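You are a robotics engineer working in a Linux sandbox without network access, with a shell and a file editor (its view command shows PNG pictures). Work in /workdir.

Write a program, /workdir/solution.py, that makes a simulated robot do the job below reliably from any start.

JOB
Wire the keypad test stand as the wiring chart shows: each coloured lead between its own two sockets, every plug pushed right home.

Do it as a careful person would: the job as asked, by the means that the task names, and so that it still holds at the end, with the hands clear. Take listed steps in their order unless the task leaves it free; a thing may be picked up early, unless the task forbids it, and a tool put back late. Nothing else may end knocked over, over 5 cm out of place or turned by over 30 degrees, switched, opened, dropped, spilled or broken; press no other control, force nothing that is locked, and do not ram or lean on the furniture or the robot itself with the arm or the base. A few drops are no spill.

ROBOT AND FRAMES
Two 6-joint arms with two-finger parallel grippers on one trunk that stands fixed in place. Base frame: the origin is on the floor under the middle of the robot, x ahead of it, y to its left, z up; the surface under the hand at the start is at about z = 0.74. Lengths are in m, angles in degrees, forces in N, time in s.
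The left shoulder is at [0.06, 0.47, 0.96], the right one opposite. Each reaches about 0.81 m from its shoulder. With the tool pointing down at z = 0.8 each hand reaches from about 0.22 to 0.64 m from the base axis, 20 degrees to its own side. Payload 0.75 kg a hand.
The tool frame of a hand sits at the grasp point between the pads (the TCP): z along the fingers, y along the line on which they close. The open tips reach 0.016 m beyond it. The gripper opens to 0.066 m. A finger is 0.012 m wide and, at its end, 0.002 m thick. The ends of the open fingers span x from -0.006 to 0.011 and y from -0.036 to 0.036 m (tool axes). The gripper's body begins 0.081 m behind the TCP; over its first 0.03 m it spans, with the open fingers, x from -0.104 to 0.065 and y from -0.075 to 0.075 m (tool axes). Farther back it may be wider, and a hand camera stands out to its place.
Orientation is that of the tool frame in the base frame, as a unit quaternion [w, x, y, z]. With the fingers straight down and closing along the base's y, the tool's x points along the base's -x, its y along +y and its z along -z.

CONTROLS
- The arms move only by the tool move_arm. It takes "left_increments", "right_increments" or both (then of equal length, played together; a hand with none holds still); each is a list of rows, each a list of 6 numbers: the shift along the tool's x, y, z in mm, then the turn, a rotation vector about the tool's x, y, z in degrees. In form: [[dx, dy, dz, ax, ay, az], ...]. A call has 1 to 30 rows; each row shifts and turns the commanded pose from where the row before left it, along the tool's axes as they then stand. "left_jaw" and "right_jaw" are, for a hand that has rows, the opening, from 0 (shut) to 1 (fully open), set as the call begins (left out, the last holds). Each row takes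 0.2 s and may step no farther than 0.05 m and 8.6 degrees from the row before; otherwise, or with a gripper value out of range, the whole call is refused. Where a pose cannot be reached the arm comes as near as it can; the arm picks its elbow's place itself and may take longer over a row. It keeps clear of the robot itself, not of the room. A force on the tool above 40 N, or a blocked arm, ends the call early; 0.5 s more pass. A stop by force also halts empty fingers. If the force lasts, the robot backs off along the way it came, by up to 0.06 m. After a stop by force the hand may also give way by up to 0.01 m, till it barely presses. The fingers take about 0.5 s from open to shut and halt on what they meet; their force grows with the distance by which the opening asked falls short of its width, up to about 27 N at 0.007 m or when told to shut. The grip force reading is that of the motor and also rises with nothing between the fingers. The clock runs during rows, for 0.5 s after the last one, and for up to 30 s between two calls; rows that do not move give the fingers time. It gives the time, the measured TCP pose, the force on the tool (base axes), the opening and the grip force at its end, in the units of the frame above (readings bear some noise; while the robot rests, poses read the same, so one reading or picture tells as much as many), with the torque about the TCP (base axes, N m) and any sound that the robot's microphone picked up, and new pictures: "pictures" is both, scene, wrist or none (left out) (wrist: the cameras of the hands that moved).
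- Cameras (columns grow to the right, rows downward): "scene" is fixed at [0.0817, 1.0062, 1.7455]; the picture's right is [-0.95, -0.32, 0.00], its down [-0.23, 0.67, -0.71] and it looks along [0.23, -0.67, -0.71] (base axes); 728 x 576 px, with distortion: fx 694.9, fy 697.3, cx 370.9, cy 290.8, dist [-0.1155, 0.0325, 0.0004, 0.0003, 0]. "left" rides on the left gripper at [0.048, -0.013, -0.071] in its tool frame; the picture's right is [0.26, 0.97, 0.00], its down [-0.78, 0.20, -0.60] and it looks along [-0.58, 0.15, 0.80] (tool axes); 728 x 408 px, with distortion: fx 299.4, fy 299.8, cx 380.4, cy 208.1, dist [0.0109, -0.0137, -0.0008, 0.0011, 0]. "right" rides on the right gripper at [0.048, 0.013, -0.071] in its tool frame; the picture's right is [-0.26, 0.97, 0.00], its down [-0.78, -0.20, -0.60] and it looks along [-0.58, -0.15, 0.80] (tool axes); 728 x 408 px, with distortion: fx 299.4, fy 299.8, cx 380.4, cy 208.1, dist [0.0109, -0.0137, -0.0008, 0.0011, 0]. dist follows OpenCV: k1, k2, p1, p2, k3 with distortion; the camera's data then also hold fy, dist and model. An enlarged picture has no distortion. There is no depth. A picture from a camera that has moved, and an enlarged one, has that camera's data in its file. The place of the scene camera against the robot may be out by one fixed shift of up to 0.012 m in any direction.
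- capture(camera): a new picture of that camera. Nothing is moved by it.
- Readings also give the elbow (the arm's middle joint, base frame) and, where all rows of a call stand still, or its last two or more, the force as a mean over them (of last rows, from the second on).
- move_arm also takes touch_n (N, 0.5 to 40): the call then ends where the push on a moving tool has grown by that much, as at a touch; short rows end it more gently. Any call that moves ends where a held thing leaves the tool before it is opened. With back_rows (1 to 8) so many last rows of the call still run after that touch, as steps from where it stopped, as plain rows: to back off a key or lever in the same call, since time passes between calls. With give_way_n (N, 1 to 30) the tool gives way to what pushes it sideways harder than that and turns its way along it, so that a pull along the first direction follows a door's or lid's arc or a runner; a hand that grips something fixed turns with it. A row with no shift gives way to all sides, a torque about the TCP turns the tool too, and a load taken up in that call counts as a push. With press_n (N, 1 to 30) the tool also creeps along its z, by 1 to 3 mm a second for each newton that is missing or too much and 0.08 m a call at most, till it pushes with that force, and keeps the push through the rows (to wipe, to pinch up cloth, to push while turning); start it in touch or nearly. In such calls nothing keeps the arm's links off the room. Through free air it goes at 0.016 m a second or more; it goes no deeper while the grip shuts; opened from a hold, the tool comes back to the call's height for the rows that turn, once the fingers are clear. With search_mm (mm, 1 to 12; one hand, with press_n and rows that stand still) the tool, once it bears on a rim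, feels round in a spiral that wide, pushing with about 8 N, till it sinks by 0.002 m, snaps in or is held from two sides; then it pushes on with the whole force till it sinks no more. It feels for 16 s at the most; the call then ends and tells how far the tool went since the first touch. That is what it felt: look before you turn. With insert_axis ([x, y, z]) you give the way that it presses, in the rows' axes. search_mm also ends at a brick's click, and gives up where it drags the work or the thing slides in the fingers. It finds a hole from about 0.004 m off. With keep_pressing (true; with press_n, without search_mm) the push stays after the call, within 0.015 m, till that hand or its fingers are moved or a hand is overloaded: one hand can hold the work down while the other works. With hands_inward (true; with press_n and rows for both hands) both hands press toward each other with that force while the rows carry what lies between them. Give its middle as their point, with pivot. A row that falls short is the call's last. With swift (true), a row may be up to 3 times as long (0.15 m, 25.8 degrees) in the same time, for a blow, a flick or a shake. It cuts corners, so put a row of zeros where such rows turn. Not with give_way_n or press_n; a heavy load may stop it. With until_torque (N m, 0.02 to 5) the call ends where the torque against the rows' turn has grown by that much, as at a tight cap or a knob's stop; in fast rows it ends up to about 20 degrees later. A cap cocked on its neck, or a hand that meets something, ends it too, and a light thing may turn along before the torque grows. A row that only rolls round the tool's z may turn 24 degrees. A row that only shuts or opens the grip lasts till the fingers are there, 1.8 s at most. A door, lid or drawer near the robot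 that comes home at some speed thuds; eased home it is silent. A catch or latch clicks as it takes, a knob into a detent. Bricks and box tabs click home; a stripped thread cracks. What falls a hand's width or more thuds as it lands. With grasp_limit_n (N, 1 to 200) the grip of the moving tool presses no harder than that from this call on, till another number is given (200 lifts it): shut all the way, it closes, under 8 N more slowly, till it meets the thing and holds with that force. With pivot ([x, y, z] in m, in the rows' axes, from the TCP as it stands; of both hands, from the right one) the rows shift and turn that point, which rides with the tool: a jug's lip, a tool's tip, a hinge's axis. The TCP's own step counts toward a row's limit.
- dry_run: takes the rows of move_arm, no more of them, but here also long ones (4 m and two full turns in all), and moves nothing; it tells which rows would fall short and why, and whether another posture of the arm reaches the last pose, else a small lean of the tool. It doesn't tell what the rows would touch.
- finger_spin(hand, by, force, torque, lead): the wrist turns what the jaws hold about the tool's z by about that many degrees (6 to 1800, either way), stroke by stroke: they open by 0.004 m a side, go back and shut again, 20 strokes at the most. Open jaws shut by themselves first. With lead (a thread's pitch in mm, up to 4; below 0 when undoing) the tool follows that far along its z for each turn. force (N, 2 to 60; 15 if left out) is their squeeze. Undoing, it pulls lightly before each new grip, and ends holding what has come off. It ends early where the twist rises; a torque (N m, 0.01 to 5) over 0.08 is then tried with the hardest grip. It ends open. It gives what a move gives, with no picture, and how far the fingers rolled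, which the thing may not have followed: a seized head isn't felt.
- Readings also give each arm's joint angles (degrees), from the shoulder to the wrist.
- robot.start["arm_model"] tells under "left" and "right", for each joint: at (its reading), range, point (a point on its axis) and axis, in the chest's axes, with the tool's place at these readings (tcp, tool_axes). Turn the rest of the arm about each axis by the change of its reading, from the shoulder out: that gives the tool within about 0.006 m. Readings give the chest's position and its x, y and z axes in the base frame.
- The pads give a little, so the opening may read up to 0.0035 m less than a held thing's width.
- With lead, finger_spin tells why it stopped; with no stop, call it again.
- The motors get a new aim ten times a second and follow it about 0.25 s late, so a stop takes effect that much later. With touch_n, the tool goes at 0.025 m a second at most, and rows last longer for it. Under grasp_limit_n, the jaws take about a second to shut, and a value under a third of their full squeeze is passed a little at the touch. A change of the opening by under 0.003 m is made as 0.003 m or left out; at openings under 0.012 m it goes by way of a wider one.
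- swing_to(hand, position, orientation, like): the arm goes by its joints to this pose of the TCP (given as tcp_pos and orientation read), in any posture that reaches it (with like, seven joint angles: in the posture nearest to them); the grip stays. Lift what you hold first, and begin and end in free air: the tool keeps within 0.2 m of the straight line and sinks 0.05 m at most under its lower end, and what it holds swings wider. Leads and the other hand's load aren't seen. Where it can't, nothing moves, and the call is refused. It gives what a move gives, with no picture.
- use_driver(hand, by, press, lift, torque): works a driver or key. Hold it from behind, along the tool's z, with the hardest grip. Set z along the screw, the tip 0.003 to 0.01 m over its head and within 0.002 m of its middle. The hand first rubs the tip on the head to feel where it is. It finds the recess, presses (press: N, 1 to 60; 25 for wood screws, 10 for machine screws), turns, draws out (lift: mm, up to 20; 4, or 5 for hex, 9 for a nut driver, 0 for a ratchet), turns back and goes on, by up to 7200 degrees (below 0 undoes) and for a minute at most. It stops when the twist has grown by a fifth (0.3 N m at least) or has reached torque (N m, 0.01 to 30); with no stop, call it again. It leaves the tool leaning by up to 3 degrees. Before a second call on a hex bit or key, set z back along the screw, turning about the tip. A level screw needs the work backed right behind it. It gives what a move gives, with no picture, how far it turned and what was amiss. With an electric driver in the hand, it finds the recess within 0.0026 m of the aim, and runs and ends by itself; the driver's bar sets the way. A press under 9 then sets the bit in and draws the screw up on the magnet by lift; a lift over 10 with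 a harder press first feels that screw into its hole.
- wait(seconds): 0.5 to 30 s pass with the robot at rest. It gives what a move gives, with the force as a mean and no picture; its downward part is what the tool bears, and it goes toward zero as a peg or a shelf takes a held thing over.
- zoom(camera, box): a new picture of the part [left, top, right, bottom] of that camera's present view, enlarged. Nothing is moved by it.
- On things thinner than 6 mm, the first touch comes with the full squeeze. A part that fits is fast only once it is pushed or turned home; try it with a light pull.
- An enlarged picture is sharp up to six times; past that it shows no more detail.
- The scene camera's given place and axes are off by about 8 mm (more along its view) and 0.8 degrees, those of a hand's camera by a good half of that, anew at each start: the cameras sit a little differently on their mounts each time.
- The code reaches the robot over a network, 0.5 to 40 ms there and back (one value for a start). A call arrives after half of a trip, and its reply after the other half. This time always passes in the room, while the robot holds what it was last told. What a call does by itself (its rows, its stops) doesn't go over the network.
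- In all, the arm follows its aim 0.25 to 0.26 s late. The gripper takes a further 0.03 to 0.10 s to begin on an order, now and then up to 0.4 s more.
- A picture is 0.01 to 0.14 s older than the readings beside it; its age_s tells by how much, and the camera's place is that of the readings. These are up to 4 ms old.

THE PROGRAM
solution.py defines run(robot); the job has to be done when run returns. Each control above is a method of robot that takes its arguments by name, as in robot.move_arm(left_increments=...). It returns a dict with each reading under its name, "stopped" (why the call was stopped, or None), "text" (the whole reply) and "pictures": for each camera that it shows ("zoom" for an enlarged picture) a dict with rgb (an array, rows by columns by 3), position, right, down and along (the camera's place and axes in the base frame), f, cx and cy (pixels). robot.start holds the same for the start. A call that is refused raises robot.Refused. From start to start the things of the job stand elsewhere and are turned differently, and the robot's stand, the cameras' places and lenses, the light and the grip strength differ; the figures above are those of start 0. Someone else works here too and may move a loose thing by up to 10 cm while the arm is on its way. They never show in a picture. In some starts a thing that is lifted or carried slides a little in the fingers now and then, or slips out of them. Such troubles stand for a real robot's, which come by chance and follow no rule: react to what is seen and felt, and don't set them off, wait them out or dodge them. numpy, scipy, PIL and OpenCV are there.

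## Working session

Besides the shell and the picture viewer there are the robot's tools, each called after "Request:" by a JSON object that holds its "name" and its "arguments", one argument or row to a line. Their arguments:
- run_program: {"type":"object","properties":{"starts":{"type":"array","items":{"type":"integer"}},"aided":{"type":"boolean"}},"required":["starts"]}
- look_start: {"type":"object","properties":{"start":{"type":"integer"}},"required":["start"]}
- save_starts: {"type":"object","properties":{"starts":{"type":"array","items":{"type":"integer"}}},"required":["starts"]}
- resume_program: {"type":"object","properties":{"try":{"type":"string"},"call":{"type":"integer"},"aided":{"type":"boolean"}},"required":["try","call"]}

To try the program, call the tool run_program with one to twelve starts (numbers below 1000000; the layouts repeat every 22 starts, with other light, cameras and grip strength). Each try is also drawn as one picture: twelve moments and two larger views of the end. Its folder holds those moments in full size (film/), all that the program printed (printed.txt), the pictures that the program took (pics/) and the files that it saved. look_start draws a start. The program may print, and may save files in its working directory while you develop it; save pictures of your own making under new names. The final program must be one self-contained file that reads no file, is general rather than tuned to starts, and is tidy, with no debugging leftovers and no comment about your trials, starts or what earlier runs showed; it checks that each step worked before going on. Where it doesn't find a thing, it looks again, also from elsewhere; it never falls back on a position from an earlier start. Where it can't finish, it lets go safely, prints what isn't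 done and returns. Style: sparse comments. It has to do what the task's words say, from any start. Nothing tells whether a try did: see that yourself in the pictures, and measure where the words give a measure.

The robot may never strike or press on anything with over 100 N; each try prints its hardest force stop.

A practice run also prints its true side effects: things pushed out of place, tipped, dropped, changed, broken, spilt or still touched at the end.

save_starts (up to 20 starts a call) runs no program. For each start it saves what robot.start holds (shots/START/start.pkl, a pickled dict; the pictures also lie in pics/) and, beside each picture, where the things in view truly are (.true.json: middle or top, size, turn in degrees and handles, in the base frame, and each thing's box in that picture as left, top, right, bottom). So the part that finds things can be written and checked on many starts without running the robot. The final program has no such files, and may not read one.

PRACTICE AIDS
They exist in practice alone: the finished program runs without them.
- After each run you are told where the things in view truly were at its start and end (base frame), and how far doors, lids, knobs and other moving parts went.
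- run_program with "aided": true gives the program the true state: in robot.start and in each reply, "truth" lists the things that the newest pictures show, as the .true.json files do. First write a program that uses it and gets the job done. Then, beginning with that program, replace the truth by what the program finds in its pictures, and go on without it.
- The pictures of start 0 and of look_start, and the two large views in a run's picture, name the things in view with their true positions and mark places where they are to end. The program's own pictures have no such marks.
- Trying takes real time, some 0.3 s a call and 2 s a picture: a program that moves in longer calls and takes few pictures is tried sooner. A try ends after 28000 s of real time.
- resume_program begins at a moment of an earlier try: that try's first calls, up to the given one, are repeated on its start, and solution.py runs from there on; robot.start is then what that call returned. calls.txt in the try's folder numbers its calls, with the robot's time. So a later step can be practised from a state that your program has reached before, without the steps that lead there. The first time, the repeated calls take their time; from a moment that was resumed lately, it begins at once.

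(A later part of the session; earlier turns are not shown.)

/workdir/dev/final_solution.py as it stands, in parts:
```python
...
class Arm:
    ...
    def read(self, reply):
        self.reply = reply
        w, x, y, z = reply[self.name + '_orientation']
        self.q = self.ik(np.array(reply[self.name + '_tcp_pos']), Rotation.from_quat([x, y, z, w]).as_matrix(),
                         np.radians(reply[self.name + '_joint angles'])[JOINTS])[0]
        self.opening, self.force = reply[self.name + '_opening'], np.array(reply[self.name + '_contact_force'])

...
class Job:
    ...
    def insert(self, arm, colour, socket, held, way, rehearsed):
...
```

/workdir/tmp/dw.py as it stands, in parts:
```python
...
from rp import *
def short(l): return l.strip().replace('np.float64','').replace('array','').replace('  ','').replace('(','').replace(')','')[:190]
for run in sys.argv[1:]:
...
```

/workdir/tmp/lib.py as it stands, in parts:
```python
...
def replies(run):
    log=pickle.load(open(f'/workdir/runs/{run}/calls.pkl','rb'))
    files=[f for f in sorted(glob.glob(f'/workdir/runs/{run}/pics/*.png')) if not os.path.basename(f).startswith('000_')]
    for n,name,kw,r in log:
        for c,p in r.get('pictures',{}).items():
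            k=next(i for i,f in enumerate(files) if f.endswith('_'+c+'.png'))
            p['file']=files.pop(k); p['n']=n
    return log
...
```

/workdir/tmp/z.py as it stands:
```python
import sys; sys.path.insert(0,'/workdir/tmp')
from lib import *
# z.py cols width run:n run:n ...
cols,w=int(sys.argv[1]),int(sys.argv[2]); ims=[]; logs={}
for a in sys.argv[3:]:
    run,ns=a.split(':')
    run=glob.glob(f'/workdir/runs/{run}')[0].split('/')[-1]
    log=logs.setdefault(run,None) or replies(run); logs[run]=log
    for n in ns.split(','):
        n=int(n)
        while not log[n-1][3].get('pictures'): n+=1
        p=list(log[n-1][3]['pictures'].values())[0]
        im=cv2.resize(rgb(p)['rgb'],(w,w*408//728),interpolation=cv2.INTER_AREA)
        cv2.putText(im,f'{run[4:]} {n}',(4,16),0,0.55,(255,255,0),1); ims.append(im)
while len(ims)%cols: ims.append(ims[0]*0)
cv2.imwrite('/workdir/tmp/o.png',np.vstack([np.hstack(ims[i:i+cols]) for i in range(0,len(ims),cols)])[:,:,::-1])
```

```bash
cd /workdir; awk '/===== green \[2\] call 231/,/PUT BACK/' runs/039_start94/say.txt | sed 's/np.float64//g; s/array//g; s/  */ /g' | cut -c1-170 | head -90; for d in runs/039_start*; do echo -n "$(basename $d):$(grep -c '^MISS' $d/say.txt) "; done; echo; for d in runs/033_start*; do echo -n "$(basename $d):$(grep -c '^MISS' $d/say.txt) "; done
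```

```text
===== green [2] call 231
left t 286.8 move 4 q [34. 28. 73. 6. 92. 32.] mm [ 0.9 2.1 -2.8] F [ 0.7 -1. -0.4] open 0.0659
 plugs green [(1.22, [-0.064, 0.121], -5)]
 options [(0.32, [-0.048, 0.12], 2, 'left', 15, True)]
left t 289.6 move 7 q [ 40. 26. 108. -17. 34. 45.] mm [-0.7 1.3 1.2] F [-1.7 1.1 1.2] open 0.04
 plugs green [(1.24, [-0.062, 0.124], -5)]
 lying Fit(count=np.int64(169), share=(0.8756476683937824), origin=([-0.0477, 0.1218, 0.0061]), axis=([ 0.992 , -0.1254, -0.0159]))
 pick [-0.0477 0.1218 0.0061] [ 0.992 -0.125 -0.016] ahead 0.000 0.028 crowd 0.00 -> 0.00
left t 291.4 creep 4 mm [ 0.1 -0.2 0.6] F [-2.5 1.8 0.2] open 0.028
left t 292.5 creep 3 mm [-0.1 -1.2 0.7] F [-5.7 2.9 4.7] open 0.0279
 closed 0.0111 32.1 [ 0.5246 -2.0893 -0.0365]
left t 295.6 move 8 q [ 37. 28. 109. -21. 31. 50.] mm [-0.7 -1. 3.3] F [-1.8 2.2 0.2] open 0.0111
left t 297.1 creep 4 mm [-0.7 1.7 -2. ] F [-2.5 2.5 0.9] open 0.0111
 shift [0. 0. 1.6] 0.75 78
 CORR wide [-1.06 -0.69 -0.59]
 held [-15.3496 0. 15.7176] [-0.9608 0. 0.2774] -> [-16.6025 -0.04 16.4974] [-0.9729 -0.0118 0.2308] 87 0.84
 tip [-21.3 -13. -2.1] [-0.1 3.2] F [-2.5 2.5 0.9] snap []
 first [-0.0213 -0.013 -0.0021]
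left t 299.9 creep 5 mm [ 0.9 0.5 -0.4] F [-1.6 1.8 1.6] open 0.0111
 shift [ 0. -0.6 -0.2] 0.44 10
 held [-16.6025 -0.04 16.4974] [-0.9729 -0.0118 0.2308] -> [-16.7814 0.0951 16.1665] [-0.977 -0.0111 0.2128] 81 0.85
left t 301.1 creep 2 mm [-1.2 -0.4 -0.1] F [-3.7 1.3 0. ] open 0.0111
 tip [-5.2 -0.4 -0.1] [-0. 0.4] F [-3.7 1.3 0. ] snap []
left t 301.9 creep 1 mm [-0.2 0.2 -0. ] F [-2.7 1.9 1. ] open 0.0111
 tip [-2.7 0.2 0. ] [-0. 0.4] F [-2.7 1.9 1. ] snap []
left t 303.2 creep 3 mm [-3.2 -0.5 -0.5] F [-7.5 2.7 3.6] open 0.0111
 tip [ 0.2 -0.4 -0.7] [ 0.1 -0.1] F [-7.5 2.7 3.6] []
 push 5 0 0 t 303.9 [ 0. -2.]
 tip [ 0.3 -0.4 -0.6] [ 0.1 -0.1] F [-10.8 0.9 3.4] []
 push 10 0 0 t 304.6 [-0.014 0.6784]
 tip [ 1.2 -0.3 -0.3] [ 0.2 -0.1] F [-15.3 0.5 4.3] []
 tip [ 1.2 -0.7 -0.5] [0.2 0. ] F [-5. 2.2 5.3] []
 rest [ 0.0012 -0.0007 -0.0005]
MISS
left t 306.2 move 2 q [ 36. 29. 106. -14. 35. 44.] mm [-2.2 -1.8 -3.1] F [ 2.5 -1.8 -2.4] open 0.0109
left t 308.0 creep 5 mm [1.8 1.8 3.8] F [-2.1 1.9 0.2] open 0.0109
 shift [0. 0.4 0. ] 0.72 70
 CORR wide [-0.19 -0.45 0.68]
 held [-16.7814 0.0951 16.1665] [-0.977 -0.0111 0.2128] -> [-16.75 0.1218 15.6645] [-0.9805 -0.0065 0.1965] 84 0.86
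 tip [-19.4 -12.3 7.4] [0.7 1.6] F [-2.1 1.9 0.2] []
 first [-0.0194 -0.0123 0.0074]
left t 310.3 creep 5 mm [-0.8 0.3 -0.1] F [-2.6 1.2 1.3] open 0.0109
 shift [ 0. -0.2 0.2] 0.40 6
 held [-16.75 0.1218 15.6645] [-0.9805 -0.0065 0.1965] -> [-16.8727 0.0747 15.4823] [-0.9825 -0.0093 0.1861] 85 0.87
left t 311.5 creep 2 mm [-0. 0.2 0.1] F [-2.9 1.4 0.5] open 0.0109
 tip [-4. 0.1 0.2] [-0.3 0.5] F [-2.9 1.4 0.5] []
left t 312.2 creep 1 mm [-0.2 -0.2 -0.3] F [-2.5 1.5 0.1] open 0.0109
 tip [-2.7 -0.1 -0.3] [0.3 0.2] F [-2.5 1.5 0.1] []
left t 313.3 creep 3 mm [-2.8 -0.6 1. ] F [-6.8 2. 3.2] open 0.0109
 tip [ 0.6 -0.5 1. ] [0.2 0.2] F [-6.8 2. 3.2] []
 push 5 0 0 t 314.1 [ 0. -2.]
 tip [ 0.7 -0.6 0.9] [-0.3 0.1] F [-12. 1.1 7.3] []
 push 10 0 0 t 314.8 [0.2219 1.4614]
 tip [ 0.8 -0.6 0.9] [-0.4 0.1] F [-15.9 0.8 4.9] []
 tip [ 0.9 -0.7 0.8] [-0.3 0.4] F [-4.7 1. 5.7] []
 rest [ 0.0009 -0.0007 0.0008]
MISS
left t 316.4 move 2 q [ 35. 29. 105. -12. 36. 40.] mm [-2.4 -0.4 -1.7] F [ 2.2 -1.5 -0.9] open 0.0109
left t 317.9 creep 4 mm [-0.2 -0.6 3.4] F [-2.4 1.6 1. ] open 0.0109
 shift [0. 0. 0.] 0.68 53
 CORR wide [-0.59 -0.4 0.78]
 held [-16.8727 0.0747 15.4823] [-0.9825 -0.0093 0.1861] -> [-16.8351 -0.0868 15.4645] [-0.9842 -0.0142 0.1768] 89 0.84
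 tip [-21.8 -11.1 7.3] [0.2 1.1] F [-2.4 1.6 1. ] []
 first [-0.0218 -0.0111 0.0073]
left t 320.8 creep 5 mm [1.7 3. 0. ] F [-3.4 1.3 0.1] open 0.0109
 shift [ 0. 1.8 -3.8] 0.39 3
 held [-16.8351 -0.0868 15.4645] [-0.9842 -0.0142 0.1768] -> [-17.0561 -0.0206 14.6213] [-0.9887 -0.014 0.1494] 82 0.85
left t 322.2 creep 2 mm [-0.7 -0.6 0.5] F [-2.7 0.8 0.3] open 0.0109
 tip [-4.7 -0.6 1.4] [0.2 0.4] F [-2.7 0.8 0.3] []
left t 322.9 creep 1 mm [-0.2 -1.7 0.4] F [-2.4 1.6 0.6] open 0.0109
 tip [-2.7 -1.6 1.3] [0. 0.4] F [-2.4 1.6 0.6] []
left t 323.9 creep 2 mm [-0. 0.1 -0.9] F [-0.4 -1.1 1. ] open 0.0109
 tip [-2. 0. 0.1] [-0.3 0.7] F [-0.4 -1.1 1. ] []
left t 325.2 creep 4 mm [-4.3 1.3 -2.6] F [-8.5 3.1 2.5] open 0.0109
 tip [-0.9 1.4 -2.2] [-0.1 -0.3] F [-8.5 3.1 2.5] []
 push 5 0 0 t 325.9 [ 0. -2.]
 tip [-1. 0.9 -2.8] [ 0.1 -0.2] F [-7.6 1.6 2.6] []
 push 10 0 0 t 326.6 [-1.1791 1.36 ]
 tip [-1. 0.8 -2.8] [ 0.1 -0.2] F [-11.4 2. -0.7] []
 push 15 0 0 t 327.3 [-1.6641 2.74 ]
 tip [-1. 0.9 -2.7] [ 0.1 -0.2] F [-16.6 1.1 -4.6] []
 tip [-3.1 2.9 -6.5] [-0.4 0. ] F [ 0.9 -1. -0.1] []
 rest [-0.0031 0.0029 -0.0065]
MISS
left t 329.1 move 2 q [ 34. 29. 104. -8. 38. 37.] mm [-2.3 0.4 -0.7] F [ 3. -1.3 -1.7] open 0.0109
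left t 331.0 creep 6 mm [1. 0.1 2.3] F [-1.8 2. 0.7] open 0.0109
 shift [ 0. -0.4 0.4] 0.89 77
 CORR wide [ 1.12 0.57 -0.97]
 held [-17.0561 -0.0206 14.6213] [-0.9887 -0.014 0.1494] -> [-16.8247 -0.196 15.6827] [-0.9827 -0.0172 0.1844] 90 0.87
 tip [-18.9 -17.6 -0.8] [-0.8 -1.2] F [-1.8 2. 0.7] []
039_start88:0 039_start89:4 039_start90:0 039_start91:1 039_start92:1 039_start93:1 039_start94:9 039_start95:1 039_start96:2 039_start97:0 039_start98:1 039_start99:1 
033_start64:0 033_start65:0 033_start66:1 033_start67:1 033_start68:1 033_start69:1 033_start70:2 033_start71:0 033_start72:0 033_start73:1 033_start74:0 033_start75:2 
```

```bash
cd /workdir; python - <<'E'
import sys; sys.path.insert(0,'tmp')
from lib import *
log=replies('039_start94')
print([(n,name,list(r.get('pictures',{}))) for n,name,kw,r in log[231:270] if r.get('pictures')])
E
python tmp/z.py 2 728 039_start94:240,242,251,253
```

```text
[(232, 'move_arm', ['left']), (233, 'move_arm', ['left']), (234, 'zoom', ['zoom']), (239, 'move_arm', ['left']), (240, 'zoom', ['zoom']), (242, 'zoom', ['zoom']), (250, 'move_arm', ['left']), (251, 'zoom', ['zoom']), (253, 'zoom', ['zoom']), (261, 'move_arm', ['left']), (262, 'zoom', ['zoom']), (264, 'zoom', ['zoom'])]
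```

View /workdir/tmp/o.png

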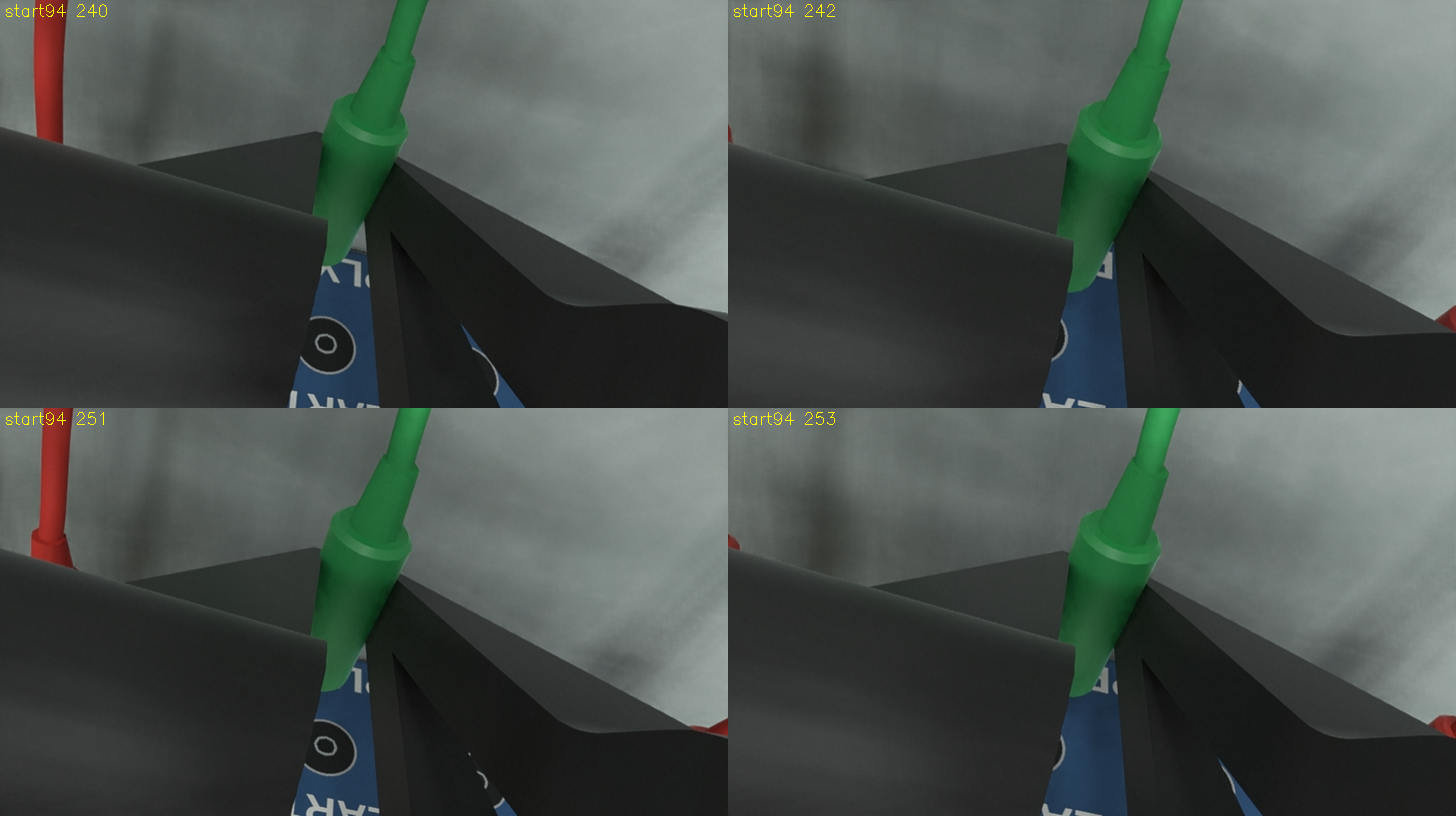

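```bash
cd /workdir; cat tmp/eq.py | head -40; diff <(cat dev/v8/{vis,arm,plan,main}.py) <(cat dev/{vis,arm,plan,main}.py) && echo same; time python tmp/eq.py v8 final 039_start91 039_start94 2>&1 | tail -8
```

```text
import sys; sys.path.insert(0,'/workdir/tmp')
from rp import *
import time
def go(ver,run):
    if ver=='final':
        g={}; exec(compile(open('/workdir/dev/final_solution.py').read(),'final','exec'),g)
    else: g=loadv(ver)
    r=Replay(run); r.dump=lambda:None; sent=[]; said=[]
    g['say']=lambda *a: said.append(' '.join(map(str,a)))
    class W:
        start=r.start; Refused=r.Refused; n=0
        def dump(s): pass
        def __getattr__(s,name):
            def call(**kw): sent.append((name,kw)); return getattr(r,name)(**kw)
            return call
    t=time.time()
    try: g['Job'](W()).work()
    except Done: pass
    return sent,said,time.time()-t
if __name__=='__main__':
    A,B=sys.argv[1:3]
    for run in sys.argv[3:]:
        a,sa,ta=go(A,run); b,sb,tb=go(B,run); worst=0
        for (n1,k1),(n2,k2) in zip(a,b):
            assert n1==n2 and k1.keys()==k2.keys()
            for k in k1:
                if not isinstance(k1[k],str): worst=max(worst,abs(np.array(k1[k])-np.array(k2[k])).max() if np.shape(k1[k])==np.shape(k2[k]) else 999)
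        print(run,len(a),len(b),'worst',worst,'t',round(ta),round(tb)); print('\n'.join([l[:200] for l in sa if l.startswith('refit')][:5])); print([l[:60] for l in sa if l.startswith(('TROUB','RESY','PUSHED'))][:8])
same
['RESYNC [-0.6  1.5 -0.6  0.1  0.1  0. ]', 'RESYNC [ 0.2 -1.7  0.6 -0.2 -0.1 -0.4]', 'TROUBLE another cord hangs on the black plug ', 'TROUBLE another cord hangs on the red plug ']
039_start94 464 464 worst 0 t 81 81
refit [0.5039 0.09   0.7402 0.7138] [[0.0, -0.0, -0.0, 0.0, -0.0, 0.0], [-0.02, -0.0, -0.02, 1.3, -1.08, 1.31]] last [-0.  -0.   0.1 -0.  -0.   0. ] 2
refit [0.5048 0.0883 0.7403 0.3595] [[-0.0, 0.0, -0.0, -0.0, -0.0, 0.0], [-0.01, -0.0, -0.02, 1.19, -0.92, 1.74]] last [ 0.2 -0.2  0.  -0.   0.   0.1] 1
refit [0.5036 0.0887 0.7402 0.7206] [[-0.78, -0.19, 0.13, 1.85, 1.08, 1.91], [0.0, -0.13, 0.2, 1.28, -1.08, 1.4]] last [-0.4 -0.9 -0.1  0.1 -0.1 -0. ] 3
refit [0.5036 0.0886 0.7402 0.7211] [[-0.82, -0.2, 0.14, 1.91, 1.02, 1.88], [-0.0, -0.14, 0.21, 1.28, -1.08, 1.39]] last [-0.1 -0.2 -0.   0.1 -0.  -0. ] 1
refit [0.5034 0.0879 0.7403 0.5856] [[-0.8, -0.19, 0.12, 1.95, 0.98, 1.75], [0.07, -0.15, 0.23, 1.26, -0.96, 1.61]] last [ 0.2 -0.2 -0.   0.  -0.2  0.1] 1
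['TROUBLE the green plug would not go into its socket ']
real	5m44.960s
user	5m41.118s
sys	0m6.454s
```

```bash
cd /workdir; python - <<'E'
import ast,re
src=open('dev/final_solution.py').read()
t=ast.parse(src)
names=set()
for n in ast.walk(t):
    if isinstance(n,(ast.FunctionDef,ast.ClassDef)): names.add(n.name)
for n in t.body:
    if isinstance(n,ast.Assign):
        for x in ast.walk(n.targets[0]):
            if isinstance(x,ast.Name): names.add(x.id)
    if isinstance(n,(ast.Import,ast.ImportFrom)):
        for a in n.names: names.add(a.asname or a.name)
print('unused',[n for n in names if len(re.findall(r'\b'+n+r'\b',src))<2])
for f in ast.walk(t):
    if isinstance(f,ast.FunctionDef):
        st={x.id for x in ast.walk(f) if isinstance(x,ast.Name) and isinstance(x.ctx,ast.Store)}|{a.arg for a in f.args.args}
        ld={x.id for x in ast.walk(f) if isinstance(x,ast.Name) and isinstance(x.ctx,ast.Load)}
        u=st-ld-{'_','self'}
        if u: print(f.name,u)
attrs=set(re.findall(r'self\.(\w+)',src))
print([a for a in attrs if len(re.findall(r'\.'+a+r'\b',src))<2 and a not in names])
print(re.findall(r'open\(|pickle|truth|say|keep\(|print\(',src))
E
cp dev/final_solution.py solution.py; python -m py_compile solution.py && md5sum solution.py
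```

```text
unused []
[]
['print(', 'print(', 'print(']
8f266ac68817fde86ceca9a02d11f718  solution.py
```

Request:
{"name": "run_program", "arguments": {
  "starts": [100,101,102,103,104,105,106,107,108,109,110,111]
}}

```text
start 100: the program ran to its end; ended at 460 s after 379 calls; force stops 0; side effects: none; picture: runs/040_start100/film.png
truly, at the start (base frame, m): black test lead middle [0.47, 0.353, 0.743]; black plug middle [0.569, 0.409, 0.746], turned -84.0 degrees; black plug middle [0.578, 0.319, 0.746], turned -84.0 degrees; red test lead middle [0.286, 0.209, 0.743]; red plug middle [0.392, 0.25, 0.746], turned -92.0 degrees; red plug middle [0.389, 0.16, 0.746], turned -92.0 degrees; green test lead middle [0.3, 0.027, 0.743]; green plug middle [0.41, 0.057, 0.746], turned -98.0 degrees; green plug middle [0.397, -0.031, 0.746], turned -99.0 degrees; yellow test lead middle [0.271, -0.026, 0.744]; yellow plug middle [0.377, 0.015, 0.746], turned -89.0 degrees; yellow plug middle [0.375, -0.072, 0.746], turned -94.0 degrees; blue test lead middle [0.241, -0.132, 0.742]; blue plug middle [0.355, -0.128, 0.746], turned -111.0 degrees; blue plug middle [0.323, -0.211, 0.746], turned -111.0 degrees
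truly, at the end (base frame, m): black test lead middle [0.412, 0.132, 0.768]; black plug middle [0.49, 0.035, 0.776], turned -91.0 degrees; black plug middle [0.49, 0.225, 0.776], turned -89.0 degrees; red test lead middle [0.391, 0.192, 0.757]; red plug middle [0.49, 0.267, 0.776], turned -90.0 degrees; red plug middle [0.49, 0.119, 0.776], turned -90.0 degrees; green test lead middle [0.388, 0.131, 0.761]; green plug middle [0.49, 0.183, 0.776], turned -90.0 degrees; green plug middle [0.49, 0.077, 0.776], turned -90.0 degrees; yellow test lead middle [0.387, -0.079, 0.758]; yellow plug middle [0.49, -0.049, 0.776], turned -90.0 degrees; yellow plug middle [0.49, -0.113, 0.776], turned -90.0 degrees; blue test lead middle [0.39, -0.084, 0.761]; blue plug middle [0.49, -0.007, 0.776], turned -90.0 degrees; blue plug middle [0.49, -0.155, 0.776], turned -90.0 degrees; green test weight middle [0.41, 0.63, 0.752], turned -90.0 degrees

start 101: the program ran to its end; ended at 36 s after 29 calls; force stops 0; side effects: none; picture: runs/040_start101/film.png
truly, at the start (base frame, m): black test lead middle [0.307, 0.394, 0.743]; black plug middle [0.372, 0.486, 0.746], turned -56.0 degrees; black plug middle [0.422, 0.411, 0.746], turned -56.0 degrees; red test lead middle [0.253, 0.283, 0.743]; red plug middle [0.344, 0.35, 0.746], turned -77.0 degrees; red plug middle [0.365, 0.263, 0.746], turned -77.0 degrees; green test lead middle [0.26, 0.093, 0.743]; green plug middle [0.358, 0.151, 0.746], turned -83.0 degrees; green plug middle [0.37, 0.062, 0.746], turned -83.0 degrees; yellow test lead middle [0.295, -0.034, 0.743]; yellow plug middle [0.397, 0.017, 0.746], turned -87.0 degrees; yellow plug middle [0.402, -0.073, 0.746], turned -87.0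 degrees; blue test lead middle [0.295, -0.156, 0.743]; blue plug middle [0.407, -0.132, 0.746], turned -101.0 degrees; blue plug middle [0.39, -0.22, 0.746], turned -101.0 degrees; red test weight middle [0.28, 0.625, 0.748], turned -90.0 degrees
truly, at the end (base frame, m): black test lead middle [0.307, 0.394, 0.743]; black plug middle [0.372, 0.486, 0.746], turned -56.0 degrees; black plug middle [0.422, 0.411, 0.746], turned -56.0 degrees; red test lead middle [0.253, 0.283, 0.743]; red plug middle [0.344, 0.35, 0.746], turned -77.0 degrees; red plug middle [0.365, 0.263, 0.746], turned -77.0 degrees; green test lead middle [0.26, 0.093, 0.743]; green plug middle [0.358, 0.151, 0.746], turned -83.0 degrees; green plug middle [0.37, 0.062, 0.746], turned -83.0 degrees; yellow test lead middle [0.295, -0.034, 0.743]; yellow plug middle [0.397, 0.017, 0.746], turned -87.0 degrees; yellow plug middle [0.402, -0.073, 0.746], turned -87.0 degrees; blue test lead middle [0.295, -0.156, 0.743]; blue plug middle [0.407, -0.132, 0.746], turned -101.0 degrees; blue plug middle [0.39, -0.22, 0.746], turned -101.0 degrees; red test weight middle [0.28, 0.625, 0.748], turned -90.0 degrees
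Stopped early: the wiring chart could not be read
Not done: no lead has been wired.

start 102: the program ran to its end; ended at 339 s after 276 calls; force stops 0; side effects: none; picture: runs/040_start102/film.png
truly, at the start (base frame, m): black test lead middle [0.277, 0.367, 0.743]; black plug middle [0.386, 0.402, 0.746], turned -96.0 degrees; black plug middle [0.377, 0.312, 0.746], turned -96.0 degrees; red test lead middle [0.283, 0.133, 0.743]; red plug middle [0.371, 0.205, 0.746], turned -74.0 degrees; red plug middle [0.395, 0.118, 0.746], turned -74.0 degrees; green test lead middle [0.248, -0.009, 0.743]; green plug middle [0.337, 0.062, 0.746], turned -75.0 degrees; green plug middle [0.36, -0.024, 0.746], turned -75.0 degrees; yellow test lead middle [0.25, -0.113, 0.743]; yellow plug middle [0.361, -0.088, 0.746], turned -100.0 degrees; yellow plug middle [0.345, -0.177, 0.746], turned -100.0 degrees; blue test lead middle [0.253, -0.346, 0.743]; blue plug middle [0.307, -0.246, 0.746], turned -52.0 degrees; blue plug middle [0.363, -0.317, 0.746], turned -52.0 degrees; wiring chart middle [0.715, -0.086, 0.873], turned -96.0 degrees
truly, at the end (base frame, m): black test lead middle [0.354, 0.136, 0.768]; black plug middle [0.44, 0.035, 0.776], turned -90.0 degrees; black plug middle [0.44, 0.225, 0.776], turned -89.0 degrees; red test lead middle [0.341, 0.192, 0.758]; red plug middle [0.44, 0.267, 0.776], turned -90.0 degrees; red plug middle [0.44, 0.119, 0.776], turned -90.0 degrees; green test lead middle [0.339, 0.12, 0.758]; green plug middle [0.44, 0.183, 0.776], turned -90.0 degrees; green plug middle [0.44, 0.077, 0.776], turned -90.0 degrees; yellow test lead middle [0.337, -0.08, 0.758]; yellow plug middle [0.44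, -0.049, 0.776], turned -90.0 degrees; yellow plug middle [0.44, -0.113, 0.776], turned -90.0 degrees; blue test lead middle [0.34, -0.08, 0.762]; blue plug middle [0.44, -0.007, 0.776], turned -90.0 degrees; blue plug middle [0.441, -0.155, 0.776], turned -90.0 degrees; red test weight middle [0.28, 0.525, 0.748], turned -90.0 degrees

start 103: the program ran to its end; ended at 420 s after 318 calls; force stops 0; side effects: none; picture: runs/040_start103/film.png
truly, at the start (base frame, m): black test lead middle [0.487, 0.468, 0.743]; black plug middle [0.575, 0.54, 0.746], turned -74.0 degrees; black plug middle [0.6, 0.453, 0.746], turned -74.0 degrees; red test lead middle [0.318, 0.201, 0.744]; red plug middle [0.432, 0.219, 0.746], turned -104.0 degrees; red plug middle [0.407, 0.131, 0.747], turned -104.0 degrees; green test lead middle [0.384, 0.132, 0.743]; green plug middle [0.492, 0.167, 0.746], turned -95.0 degrees; green plug middle [0.485, 0.078, 0.746], turned -95.0 degrees; yellow test lead middle [0.351, -0.03, 0.743]; yellow plug middle [0.452, 0.022, 0.746], turned -86.0 degrees; yellow plug middle [0.459, -0.067, 0.746], turned -86.0 degrees; blue test lead middle [0.361, -0.158, 0.743]; blue plug middle [0.472, -0.133, 0.746], turned -101.0 degrees; blue plug middle [0.455, -0.222, 0.746], turned -101.0 degrees
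truly, at the end (base frame, m): black test lead middle [0.454, 0.236, 0.767]; black plug middle [0.54, 0.135, 0.776], turned -90.0 degrees; black plug middle [0.54, 0.325, 0.776], turned -90.0 degrees; red test lead middle [0.441, 0.293, 0.758]; red plug middle [0.54, 0.367, 0.776], turned -90.0 degrees; red plug middle [0.54, 0.219, 0.776], turned -90.0 degrees; green test lead middle [0.439, 0.219, 0.758]; green plug middle [0.54, 0.283, 0.776], turned -90.0 degrees; green plug middle [0.54, 0.177, 0.776], turned -90.0 degrees; yellow test lead middle [0.437, 0.022, 0.759]; yellow plug middle [0.54, 0.051, 0.776], turned -90.0 degrees; yellow plug middle [0.54, -0.013, 0.776], turned -89.0 degrees; blue test lead middle [0.488, 0.057, 0.77]; blue plug middle [0.54, -0.055, 0.776], turned -91.0 degrees; blue plug middle [0.54, 0.093, 0.776], turned -89.0 degrees; red test weight middle [0.38, 0.625, 0.748], turned -90.0 degrees

start 104: the program ran to its end; ended at 378 s after 290 calls; force stops 0; side effects: none; picture: runs/040_start104/film.png
truly, at the start (base frame, m): black test lead middle [0.477, 0.465, 0.743]; black plug middle [0.591, 0.467, 0.746], turned -112.0 degrees; black plug middle [0.557, 0.384, 0.746], turned -112.0 degrees; red test lead middle [0.308, 0.274, 0.743]; red plug middle [0.415, 0.311, 0.746], turned -94.0 degrees; red plug middle [0.409, 0.222, 0.746], turned -94.0 degrees; green test lead middle [0.297, 0.068, 0.743]; green plug middle [0.404, 0.107, 0.746], turned -93.0 degrees; green plug middle [0.399, 0.018, 0.746], turned -93.0 degrees; yellow test lead middle [0.295, -0.067, 0.744]; yellow plug middle [0.406, -0.044, 0.746], turned -100.0 degrees; yellow plug middle [0.388, -0.132, 0.746], turned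 -102.0 degrees; blue test lead middle [0.273, -0.137, 0.743]; blue plug middle [0.376, -0.094, 0.746], turned -97.0 degrees; blue plug middle [0.377, -0.185, 0.746], turned -89.0 degrees; red test weight middle [0.33, 0.575, 0.748], turned -90.0 degrees
truly, at the end (base frame, m): black test lead middle [0.403, 0.187, 0.768]; black plug middle [0.49, 0.085, 0.776], turned -91.0 degrees; black plug middle [0.49, 0.275, 0.776], turned -89.0 degrees; red test lead middle [0.391, 0.244, 0.758]; red plug middle [0.49, 0.317, 0.776], turned -90.0 degrees; red plug middle [0.49, 0.169, 0.776], turned -90.0 degrees; green test lead middle [0.389, 0.172, 0.757]; green plug middle [0.49, 0.233, 0.776], turned -90.0 degrees; green plug middle [0.49, 0.127, 0.776], turned -90.0 degrees; yellow test lead middle [0.387, -0.029, 0.759]; yellow plug middle [0.49, 0.001, 0.776], turned -90.0 degrees; yellow plug middle [0.49, -0.063, 0.776], turned -90.0 degrees; blue test lead middle [0.391, -0.032, 0.76]; blue plug middle [0.49, 0.043, 0.776], turned -91.0 degrees; blue plug middle [0.49, -0.105, 0.776], turned -90.0 degrees; red test weight middle [0.33, 0.575, 0.748], turned -90.0 degrees

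start 105: the program ran to its end; ended at 425 s after 325 calls; force stops 0; side effects: none; picture: runs/040_start105/film.png
truly, at the start (base frame, m): black test lead middle [0.365, 0.378, 0.743]; black plug middle [0.441, 0.463, 0.746], turned -65.0 degrees; black plug middle [0.479, 0.382, 0.746], turned -65.0 degrees; red test lead middle [0.265, 0.188, 0.743]; red plug middle [0.339, 0.275, 0.746], turned -63.0 degrees; red plug middle [0.379, 0.195, 0.746], turned -63.0 degrees; green test lead middle [0.243, 0.035, 0.743]; green plug middle [0.333, 0.103, 0.746], turned -76.0 degrees; green plug middle [0.355, 0.016, 0.746], turned -76.0 degrees; yellow test lead middle [0.29, -0.004, 0.744]; yellow plug middle [0.387, 0.057, 0.746], turned -81.0 degrees; yellow plug middle [0.4, -0.032, 0.746], turned -81.0 degrees; blue test lead middle [0.293, -0.266, 0.743]; blue plug middle [0.389, -0.205, 0.746], turned -81.0 degrees; blue plug middle [0.403, -0.294, 0.746], turned -81.0 degrees; wiring chart middle [0.718, 0.085, 0.873], turned -84.0 degrees
truly, at the end (base frame, m): black test lead middle [0.354, 0.186, 0.769]; black plug middle [0.44, 0.085, 0.776], turned -91.0 degrees; black plug middle [0.44, 0.275, 0.776], turned -89.0 degrees; red test lead middle [0.341, 0.241, 0.757]; red plug middle [0.44, 0.317, 0.776], turned -90.0 degrees; red plug middle [0.44, 0.169, 0.776], turned -90.0 degrees; green test lead middle [0.339, 0.17, 0.758]; green plug middle [0.44, 0.233, 0.776], turned -90.0 degrees; green plug middle [0.44, 0.127, 0.776], turned -90.0 degrees; yellow test lead middle [0.337, -0.032, 0.758]; yellow plug middle [0.44, 0.001, 0.776], turned -90.0 degrees; yellow plug middle [0.44, -0.063, 0.776], turned -90.0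 degrees; blue test lead middle [0.34, -0.032, 0.761]; blue plug middle [0.44, 0.043, 0.776], turned -90.0 degrees; blue plug middle [0.44, -0.105, 0.775], turned -89.0 degrees; red test weight middle [0.28, 0.575, 0.748], turned -90.0 degrees

start 106: the program ran to its end; ended at 429 s after 332 calls; force stops 0; side effects: none; picture: runs/040_start106/film.png
truly, at the start (base frame, m): black test lead middle [0.254, 0.183, 0.743]; black plug middle [0.361, 0.219, 0.746], turned -95.0 degrees; black plug middle [0.355, 0.128, 0.747], turned -96.0 degrees; red test lead middle [0.342, 0.147, 0.743]; red plug middle [0.455, 0.155, 0.746], turned -109.0 degrees; red plug middle [0.425, 0.07, 0.746], turned -109.0 degrees; green test lead middle [0.304, 0.007, 0.743]; green plug middle [0.418, 0.002, 0.746], turned -116.0 degrees; green plug middle [0.379, -0.079, 0.746], turned -116.0 degrees; yellow test lead middle [0.341, -0.209, 0.743]; yellow plug middle [0.431, -0.14, 0.746], turned -77.0 degrees; yellow plug middle [0.453, -0.227, 0.746], turned -76.0 degrees; blue test lead middle [0.289, -0.231, 0.744]; blue plug middle [0.394, -0.193, 0.746], turned -91.0 degrees; blue plug middle [0.394, -0.272, 0.746], turned -89.0 degrees
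truly, at the end (base frame, m): black test lead middle [0.396, 0.081, 0.76]; black plug middle [0.49, 0.175, 0.776], turned -89.0 degrees; black plug middle [0.49, -0.015, 0.776], turned -90.0 degrees; red test lead middle [0.392, 0.141, 0.757]; red plug middle [0.49, 0.217, 0.776], turned -90.0 degrees; green test lead middle [0.388, 0.078, 0.772]; green plug middle [0.49, 0.027, 0.776], turned -90.0 degrees; yellow test lead middle [0.387, -0.129, 0.758]; yellow plug middle [0.49, -0.099, 0.776], turned -90.0 degrees; yellow plug middle [0.49, -0.163, 0.776], turned -90.0 degrees; blue test lead middle [0.391, -0.13, 0.757]; blue plug middle [0.49, -0.057, 0.776], turned -90.0 degrees; blue plug middle [0.49, -0.205, 0.776], turned -90.0 degrees

start 107: the program ran to its end; ended at 430 s after 330 calls; force stops 0; side effects: none; picture: runs/040_start107/film.png
truly, at the start (base frame, m): black test lead middle [0.373, 0.409, 0.743]; black plug middle [0.464, 0.479, 0.746], turned -76.0 degrees; black plug middle [0.486, 0.391, 0.746], turned -76.0 degrees; red test lead middle [0.253, 0.266, 0.743]; red plug middle [0.366, 0.267, 0.746], turned -113.0 degrees; red plug middle [0.331, 0.184, 0.746], turned -113.0 degrees; green test lead middle [0.283, 0.025, 0.743]; green plug middle [0.351, 0.116, 0.746], turned -60.0 degrees; green plug middle [0.396, 0.037, 0.746], turned -60.0 degrees; yellow test lead middle [0.252, -0.138, 0.743]; yellow plug middle [0.31, -0.04, 0.746], turned -53.0 degrees; yellow plug middle [0.363, -0.112, 0.746], turned -53.0 degrees; blue test lead middle [0.315, -0.324, 0.743]; blue plug middle [0.374, -0.227, 0.746], turned -55.0 degrees; bearing cap middle [0.46, 0.61, 0.749], turned -87.0 degrees; blue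 test weight middle [0.36, 0.61, 0.75], turned -90.0 degrees
truly, at the end (base frame, m): black test lead middle [0.353, 0.187, 0.768]; black plug middle [0.44, 0.085, 0.776], turned -90.0 degrees; black plug middle [0.44, 0.275, 0.776], turned -89.0 degrees; red test lead middle [0.341, 0.244, 0.758]; red plug middle [0.44, 0.317, 0.776], turned -90.0 degrees; red plug middle [0.44, 0.169, 0.776], turned -90.0 degrees; green test lead middle [0.339, 0.172, 0.757]; green plug middle [0.44, 0.233, 0.776], turned -90.0 degrees; green plug middle [0.44, 0.127, 0.776], turned -90.0 degrees; yellow test lead middle [0.337, -0.037, 0.758]; yellow plug middle [0.44, 0.001, 0.776], turned -90.0 degrees; yellow plug middle [0.44, -0.063, 0.776], turned -90.0 degrees; blue test lead middle [0.343, -0.03, 0.77]; blue plug middle [0.44, 0.043, 0.776], turned 91.0 degrees; blue plug middle [0.44, -0.105, 0.776], turned 91.0 degrees; yellow test weight middle [0.28, 0.645, 0.754], turned -90.0 degrees

start 108: the program ran to its end; ended at 471 s after 364 calls; force stops 0; side effects: none; picture: runs/040_start108/film.png
truly, at the start (base frame, m): black test lead middle [0.307, 0.374, 0.743]; black plug middle [0.42, 0.39, 0.746], turned -105.0 degrees; black plug middle [0.396, 0.303, 0.746], turned -105.0 degrees; red test lead middle [0.264, 0.13, 0.743]; red plug middle [0.378, 0.135, 0.746], turned -111.0 degrees; red plug middle [0.346, 0.05, 0.747], turned -111.0 degrees; green test lead middle [0.343, 0.028, 0.743]; green plug middle [0.444, 0.081, 0.746], turned -86.0 degrees; green plug middle [0.45, -0.008, 0.746], turned -86.0 degrees; yellow test lead middle [0.327, -0.135, 0.743]; yellow plug middle [0.423, -0.083, 0.746], turned -80.0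 degrees; yellow plug middle [0.439, -0.172, 0.746], turned -80.0 degrees; blue test lead middle [0.251, -0.219, 0.742]; blue plug middle [0.359, -0.182, 0.746], turned -95.0 degrees; blue plug middle [0.352, -0.272, 0.746], turned -95.0 degrees
truly, at the end (base frame, m): black test lead middle [0.405, 0.136, 0.769]; black plug middle [0.49, 0.035, 0.777], turned -90.0 degrees; black plug middle [0.49, 0.225, 0.776], turned -90.0 degrees; red test lead middle [0.391, 0.192, 0.757]; red plug middle [0.49, 0.267, 0.776], turned -90.0 degrees; red plug middle [0.49, 0.119, 0.776], turned -90.0 degrees; green test lead middle [0.389, 0.12, 0.758]; green plug middle [0.49, 0.183, 0.776], turned -90.0 degrees; green plug middle [0.49, 0.077, 0.776], turned -90.0 degrees; yellow test lead middle [0.388, -0.067, 0.758]; yellow plug middle [0.49, -0.049, 0.776], turned -90.0 degrees; yellow plug middle [0.49, -0.113, 0.776], turned -89.0 degrees; blue test lead middle [0.391, -0.084, 0.758]; blue plug middle [0.49, -0.007, 0.776], turned -90.0 degrees; red test weight middle [0.33, 0.525, 0.748], turned -90.0 degrees; yellow test weight middle [0.33, 0.595, 0.754], turned -90.0 degrees

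start 109: the program ran to its end; ended at 372 s after 300 calls; force stops 0; side effects: none; picture: runs/040_start109/film.png
truly, at the start (base frame, m): black test lead middle [0.303, 0.342, 0.743]; black plug middle [0.412, 0.375, 0.746], turned -96.0 degrees; black plug middle [0.402, 0.286, 0.746], turned -96.0 degrees; red test lead middle [0.351, 0.272, 0.744]; red plug middle [0.452, 0.322, 0.746], turned -87.0 degrees; red plug middle [0.458, 0.232, 0.746], turned -87.0 degrees; green test lead middle [0.345, 0.133, 0.743]; green plug middle [0.455, 0.161, 0.746], turned -99.0 degrees; green plug middle [0.441, 0.072, 0.746], turned -99.0 degrees; yellow test lead middle [0.263, -0.005, 0.743]; yellow plug middle [0.363, 0.049, 0.746], turned -85.0 degrees; yellow plug middle [0.372, -0.04, 0.746], turned -85.0 degrees; blue test lead middle [0.295, -0.197, 0.743]; blue plug middle [0.395, -0.143, 0.746], turned -85.0 degrees; blue plug middle [0.404, -0.232, 0.746], turned -85.0 degrees; red test weight middle [0.33, 0.625, 0.748], turned -90.0 degrees
truly, at the end (base frame, m): black test lead middle [0.4, 0.246, 0.771]; black plug middle [0.49, 0.325, 0.776], turned -90.0 degrees; black plug middle [0.49, 0.135, 0.776], turned -91.0 degrees; red test lead middle [0.399, 0.287, 0.768]; red plug middle [0.49, 0.367, 0.776], turned -90.0 degrees; red plug middle [0.49, 0.219, 0.776], turned -90.0 degrees; green test lead middle [0.391, 0.21, 0.767]; green plug middle [0.49, 0.283, 0.776], turned -90.0 degrees; green plug middle [0.49, 0.177, 0.776], turned -90.0 degrees; yellow test lead middle [0.387, 0.022, 0.759]; yellow plug middle [0.49, 0.051, 0.776], turned -90.0 degrees; yellow plug middle [0.49, -0.013, 0.776], turned -90.0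 degrees; blue test lead middle [0.438, 0.057, 0.77]; blue plug middle [0.49, -0.055, 0.776], turned -90.0 degrees; blue plug middle [0.49, 0.093, 0.776], turned -89.0 degrees; red test weight middle [0.33, 0.625, 0.748], turned -90.0 degrees

start 110: the program ran to its end; ended at 370 s after 283 calls; force stops 0; side effects: none; picture: runs/040_start110/film.png
truly, at the start (base frame, m): black test lead middle [0.446, 0.431, 0.743]; black plug middle [0.536, 0.5, 0.746], turned -76.0 degrees; black plug middle [0.558, 0.413, 0.746], turned -76.0 degrees; red test lead middle [0.321, 0.253, 0.743]; red plug middle [0.434, 0.259, 0.746], turned -110.0 degrees; red plug middle [0.403, 0.175, 0.746], turned -110.0 degrees; green test lead middle [0.33, 0.057, 0.743]; green plug middle [0.433, 0.106, 0.746], turned -88.0 degrees; green plug middle [0.437, 0.017, 0.746], turned -88.0 degrees; yellow test lead middle [0.33, -0.1, 0.744]; yellow plug middle [0.417, -0.028, 0.746], turned -71.0 degrees; yellow plug middle [0.443, -0.107, 0.747], turned -74.0 degrees; blue test lead middle [0.38, -0.187, 0.743]; blue plug middle [0.494, -0.193, 0.746], turned -116.0 degrees; blue plug middle [0.454, -0.273, 0.746], turned -115.0 degrees; red test weight middle [0.33, 0.575, 0.748], turned -90.0 degrees
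truly, at the end (base frame, m): black test lead middle [0.403, 0.186, 0.768]; black plug middle [0.49, 0.085, 0.776], turned -90.0 degrees; black plug middle [0.49, 0.275, 0.776], turned -90.0 degrees; red test lead middle [0.391, 0.243, 0.757]; red plug middle [0.49, 0.317, 0.776], turned -90.0 degrees; red plug middle [0.49, 0.169, 0.776], turned -90.0 degrees; green test lead middle [0.389, 0.171, 0.758]; green plug middle [0.49, 0.233, 0.776], turned -90.0 degrees; green plug middle [0.49, 0.127, 0.776], turned -90.0 degrees; yellow test lead middle [0.387, -0.032, 0.758]; yellow plug middle [0.49, 0.001, 0.776], turned -90.0 degrees; yellow plug middle [0.491, -0.063, 0.776], turned -90.0 degrees; blue test lead middle [0.39, -0.031, 0.762]; blue plug middle [0.49, 0.043, 0.776], turned -89.0 degrees; blue plug middle [0.491, -0.105, 0.776], turned -90.0 degrees; red test weight middle [0.33, 0.575, 0.748], turned -90.0 degrees

start 111: the program ran to its end; ended at 388 s after 309 calls; force stops 0; side effects: none; picture: runs/040_start111/film.png
truly, at the start (base frame, m): black test lead middle [0.324, 0.364, 0.743]; black plug middle [0.406, 0.443, 0.746], turned -69.0 degrees; black plug middle [0.437, 0.359, 0.746], turned -69.0 degrees; red test lead middle [0.251, 0.085, 0.743]; red plug middle [0.307, 0.174, 0.746], turned -63.0 degrees; red plug middle [0.372, 0.105, 0.746], turned -63.0 degrees; green test lead middle [0.316, 0.086, 0.743]; green plug middle [0.426, 0.115, 0.746], turned -101.0 degrees; green plug middle [0.413, 0.025, 0.746], turned -98.0 degrees; yellow test lead middle [0.285, -0.058, 0.743]; yellow plug middle [0.392, -0.018, 0.746], turned -93.0 degrees; yellow plug middle [0.387, -0.108, 0.746], turned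 -93.0 degrees; blue test lead middle [0.358, -0.198, 0.743]; blue plug middle [0.472, -0.2, 0.746], turned -114.0 degrees; red test weight middle [0.33, 0.575, 0.748], turned -90.0 degrees; blue test weight middle [0.41, 0.61, 0.75], turned -90.0 degrees
truly, at the end (base frame, m): black test lead middle [0.399, 0.178, 0.766]; black plug middle [0.49, 0.085, 0.776], turned -90.0 degrees; black plug middle [0.49, 0.275, 0.776], turned -90.0 degrees; red test lead middle [0.391, 0.242, 0.757]; red plug middle [0.49, 0.317, 0.776], turned -90.0 degrees; red plug middle [0.49, 0.169, 0.776], turned -90.0 degrees; green test lead middle [0.392, 0.165, 0.762]; green plug middle [0.49, 0.233, 0.776], turned -90.0 degrees; green plug middle [0.49, 0.127, 0.776], turned -90.0 degrees; yellow test lead middle [0.387, -0.034, 0.761]; yellow plug middle [0.49, 0.001, 0.776], turned -90.0 degrees; yellow plug middle [0.49, -0.063, 0.776], turned -90.0 degrees; blue test lead middle [0.391, -0.03, 0.758]; blue plug middle [0.49, 0.043, 0.776], turned -89.0 degrees; blue plug middle [0.49, -0.105, 0.776], turned -90.0 degrees; red test weight middle [0.33, 0.575, 0.748], turned -90.0 degrees
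```

```bash
cd /workdir; ls runs/040_start101/pics/*.png | xargs -n1 basename | tr '\n' ' '; python - <<'E'
import glob,os
fs=sorted(glob.glob('/workdir/runs/040_start101/pics/*.png'))
print([os.path.basename(f) for f in fs[-4:]])
import cv2,numpy as np
ims=[cv2.imread(f) for f in fs[-3:]]
ims=[cv2.resize(i,(728,408)) for i in ims]+[cv2.resize(cv2.imread(fs[0]),(728,408))]
cv2.imwrite('/workdir/tmp/o.png',np.vstack([np.hstack(ims[:2]),np.hstack(ims[2:])]))
E
```

```text
000_left.png 000_right.png 000_scene.png 003_zoom.png 004_right.png 006_zoom.png 007_zoom.png 008_right.png 009_zoom.png 010_zoom.png 011_right.png 012_right.png 014_right.png 018_zoom.png 019_left.png 021_zoom.png 022_zoom.png 023_left.png 024_zoom.png 025_zoom.png 027_zoom.png 030_zoom.png 032_zoom.png ['025_zoom.png', '027_zoom.png', '030_zoom.png', '032_zoom.png']
```

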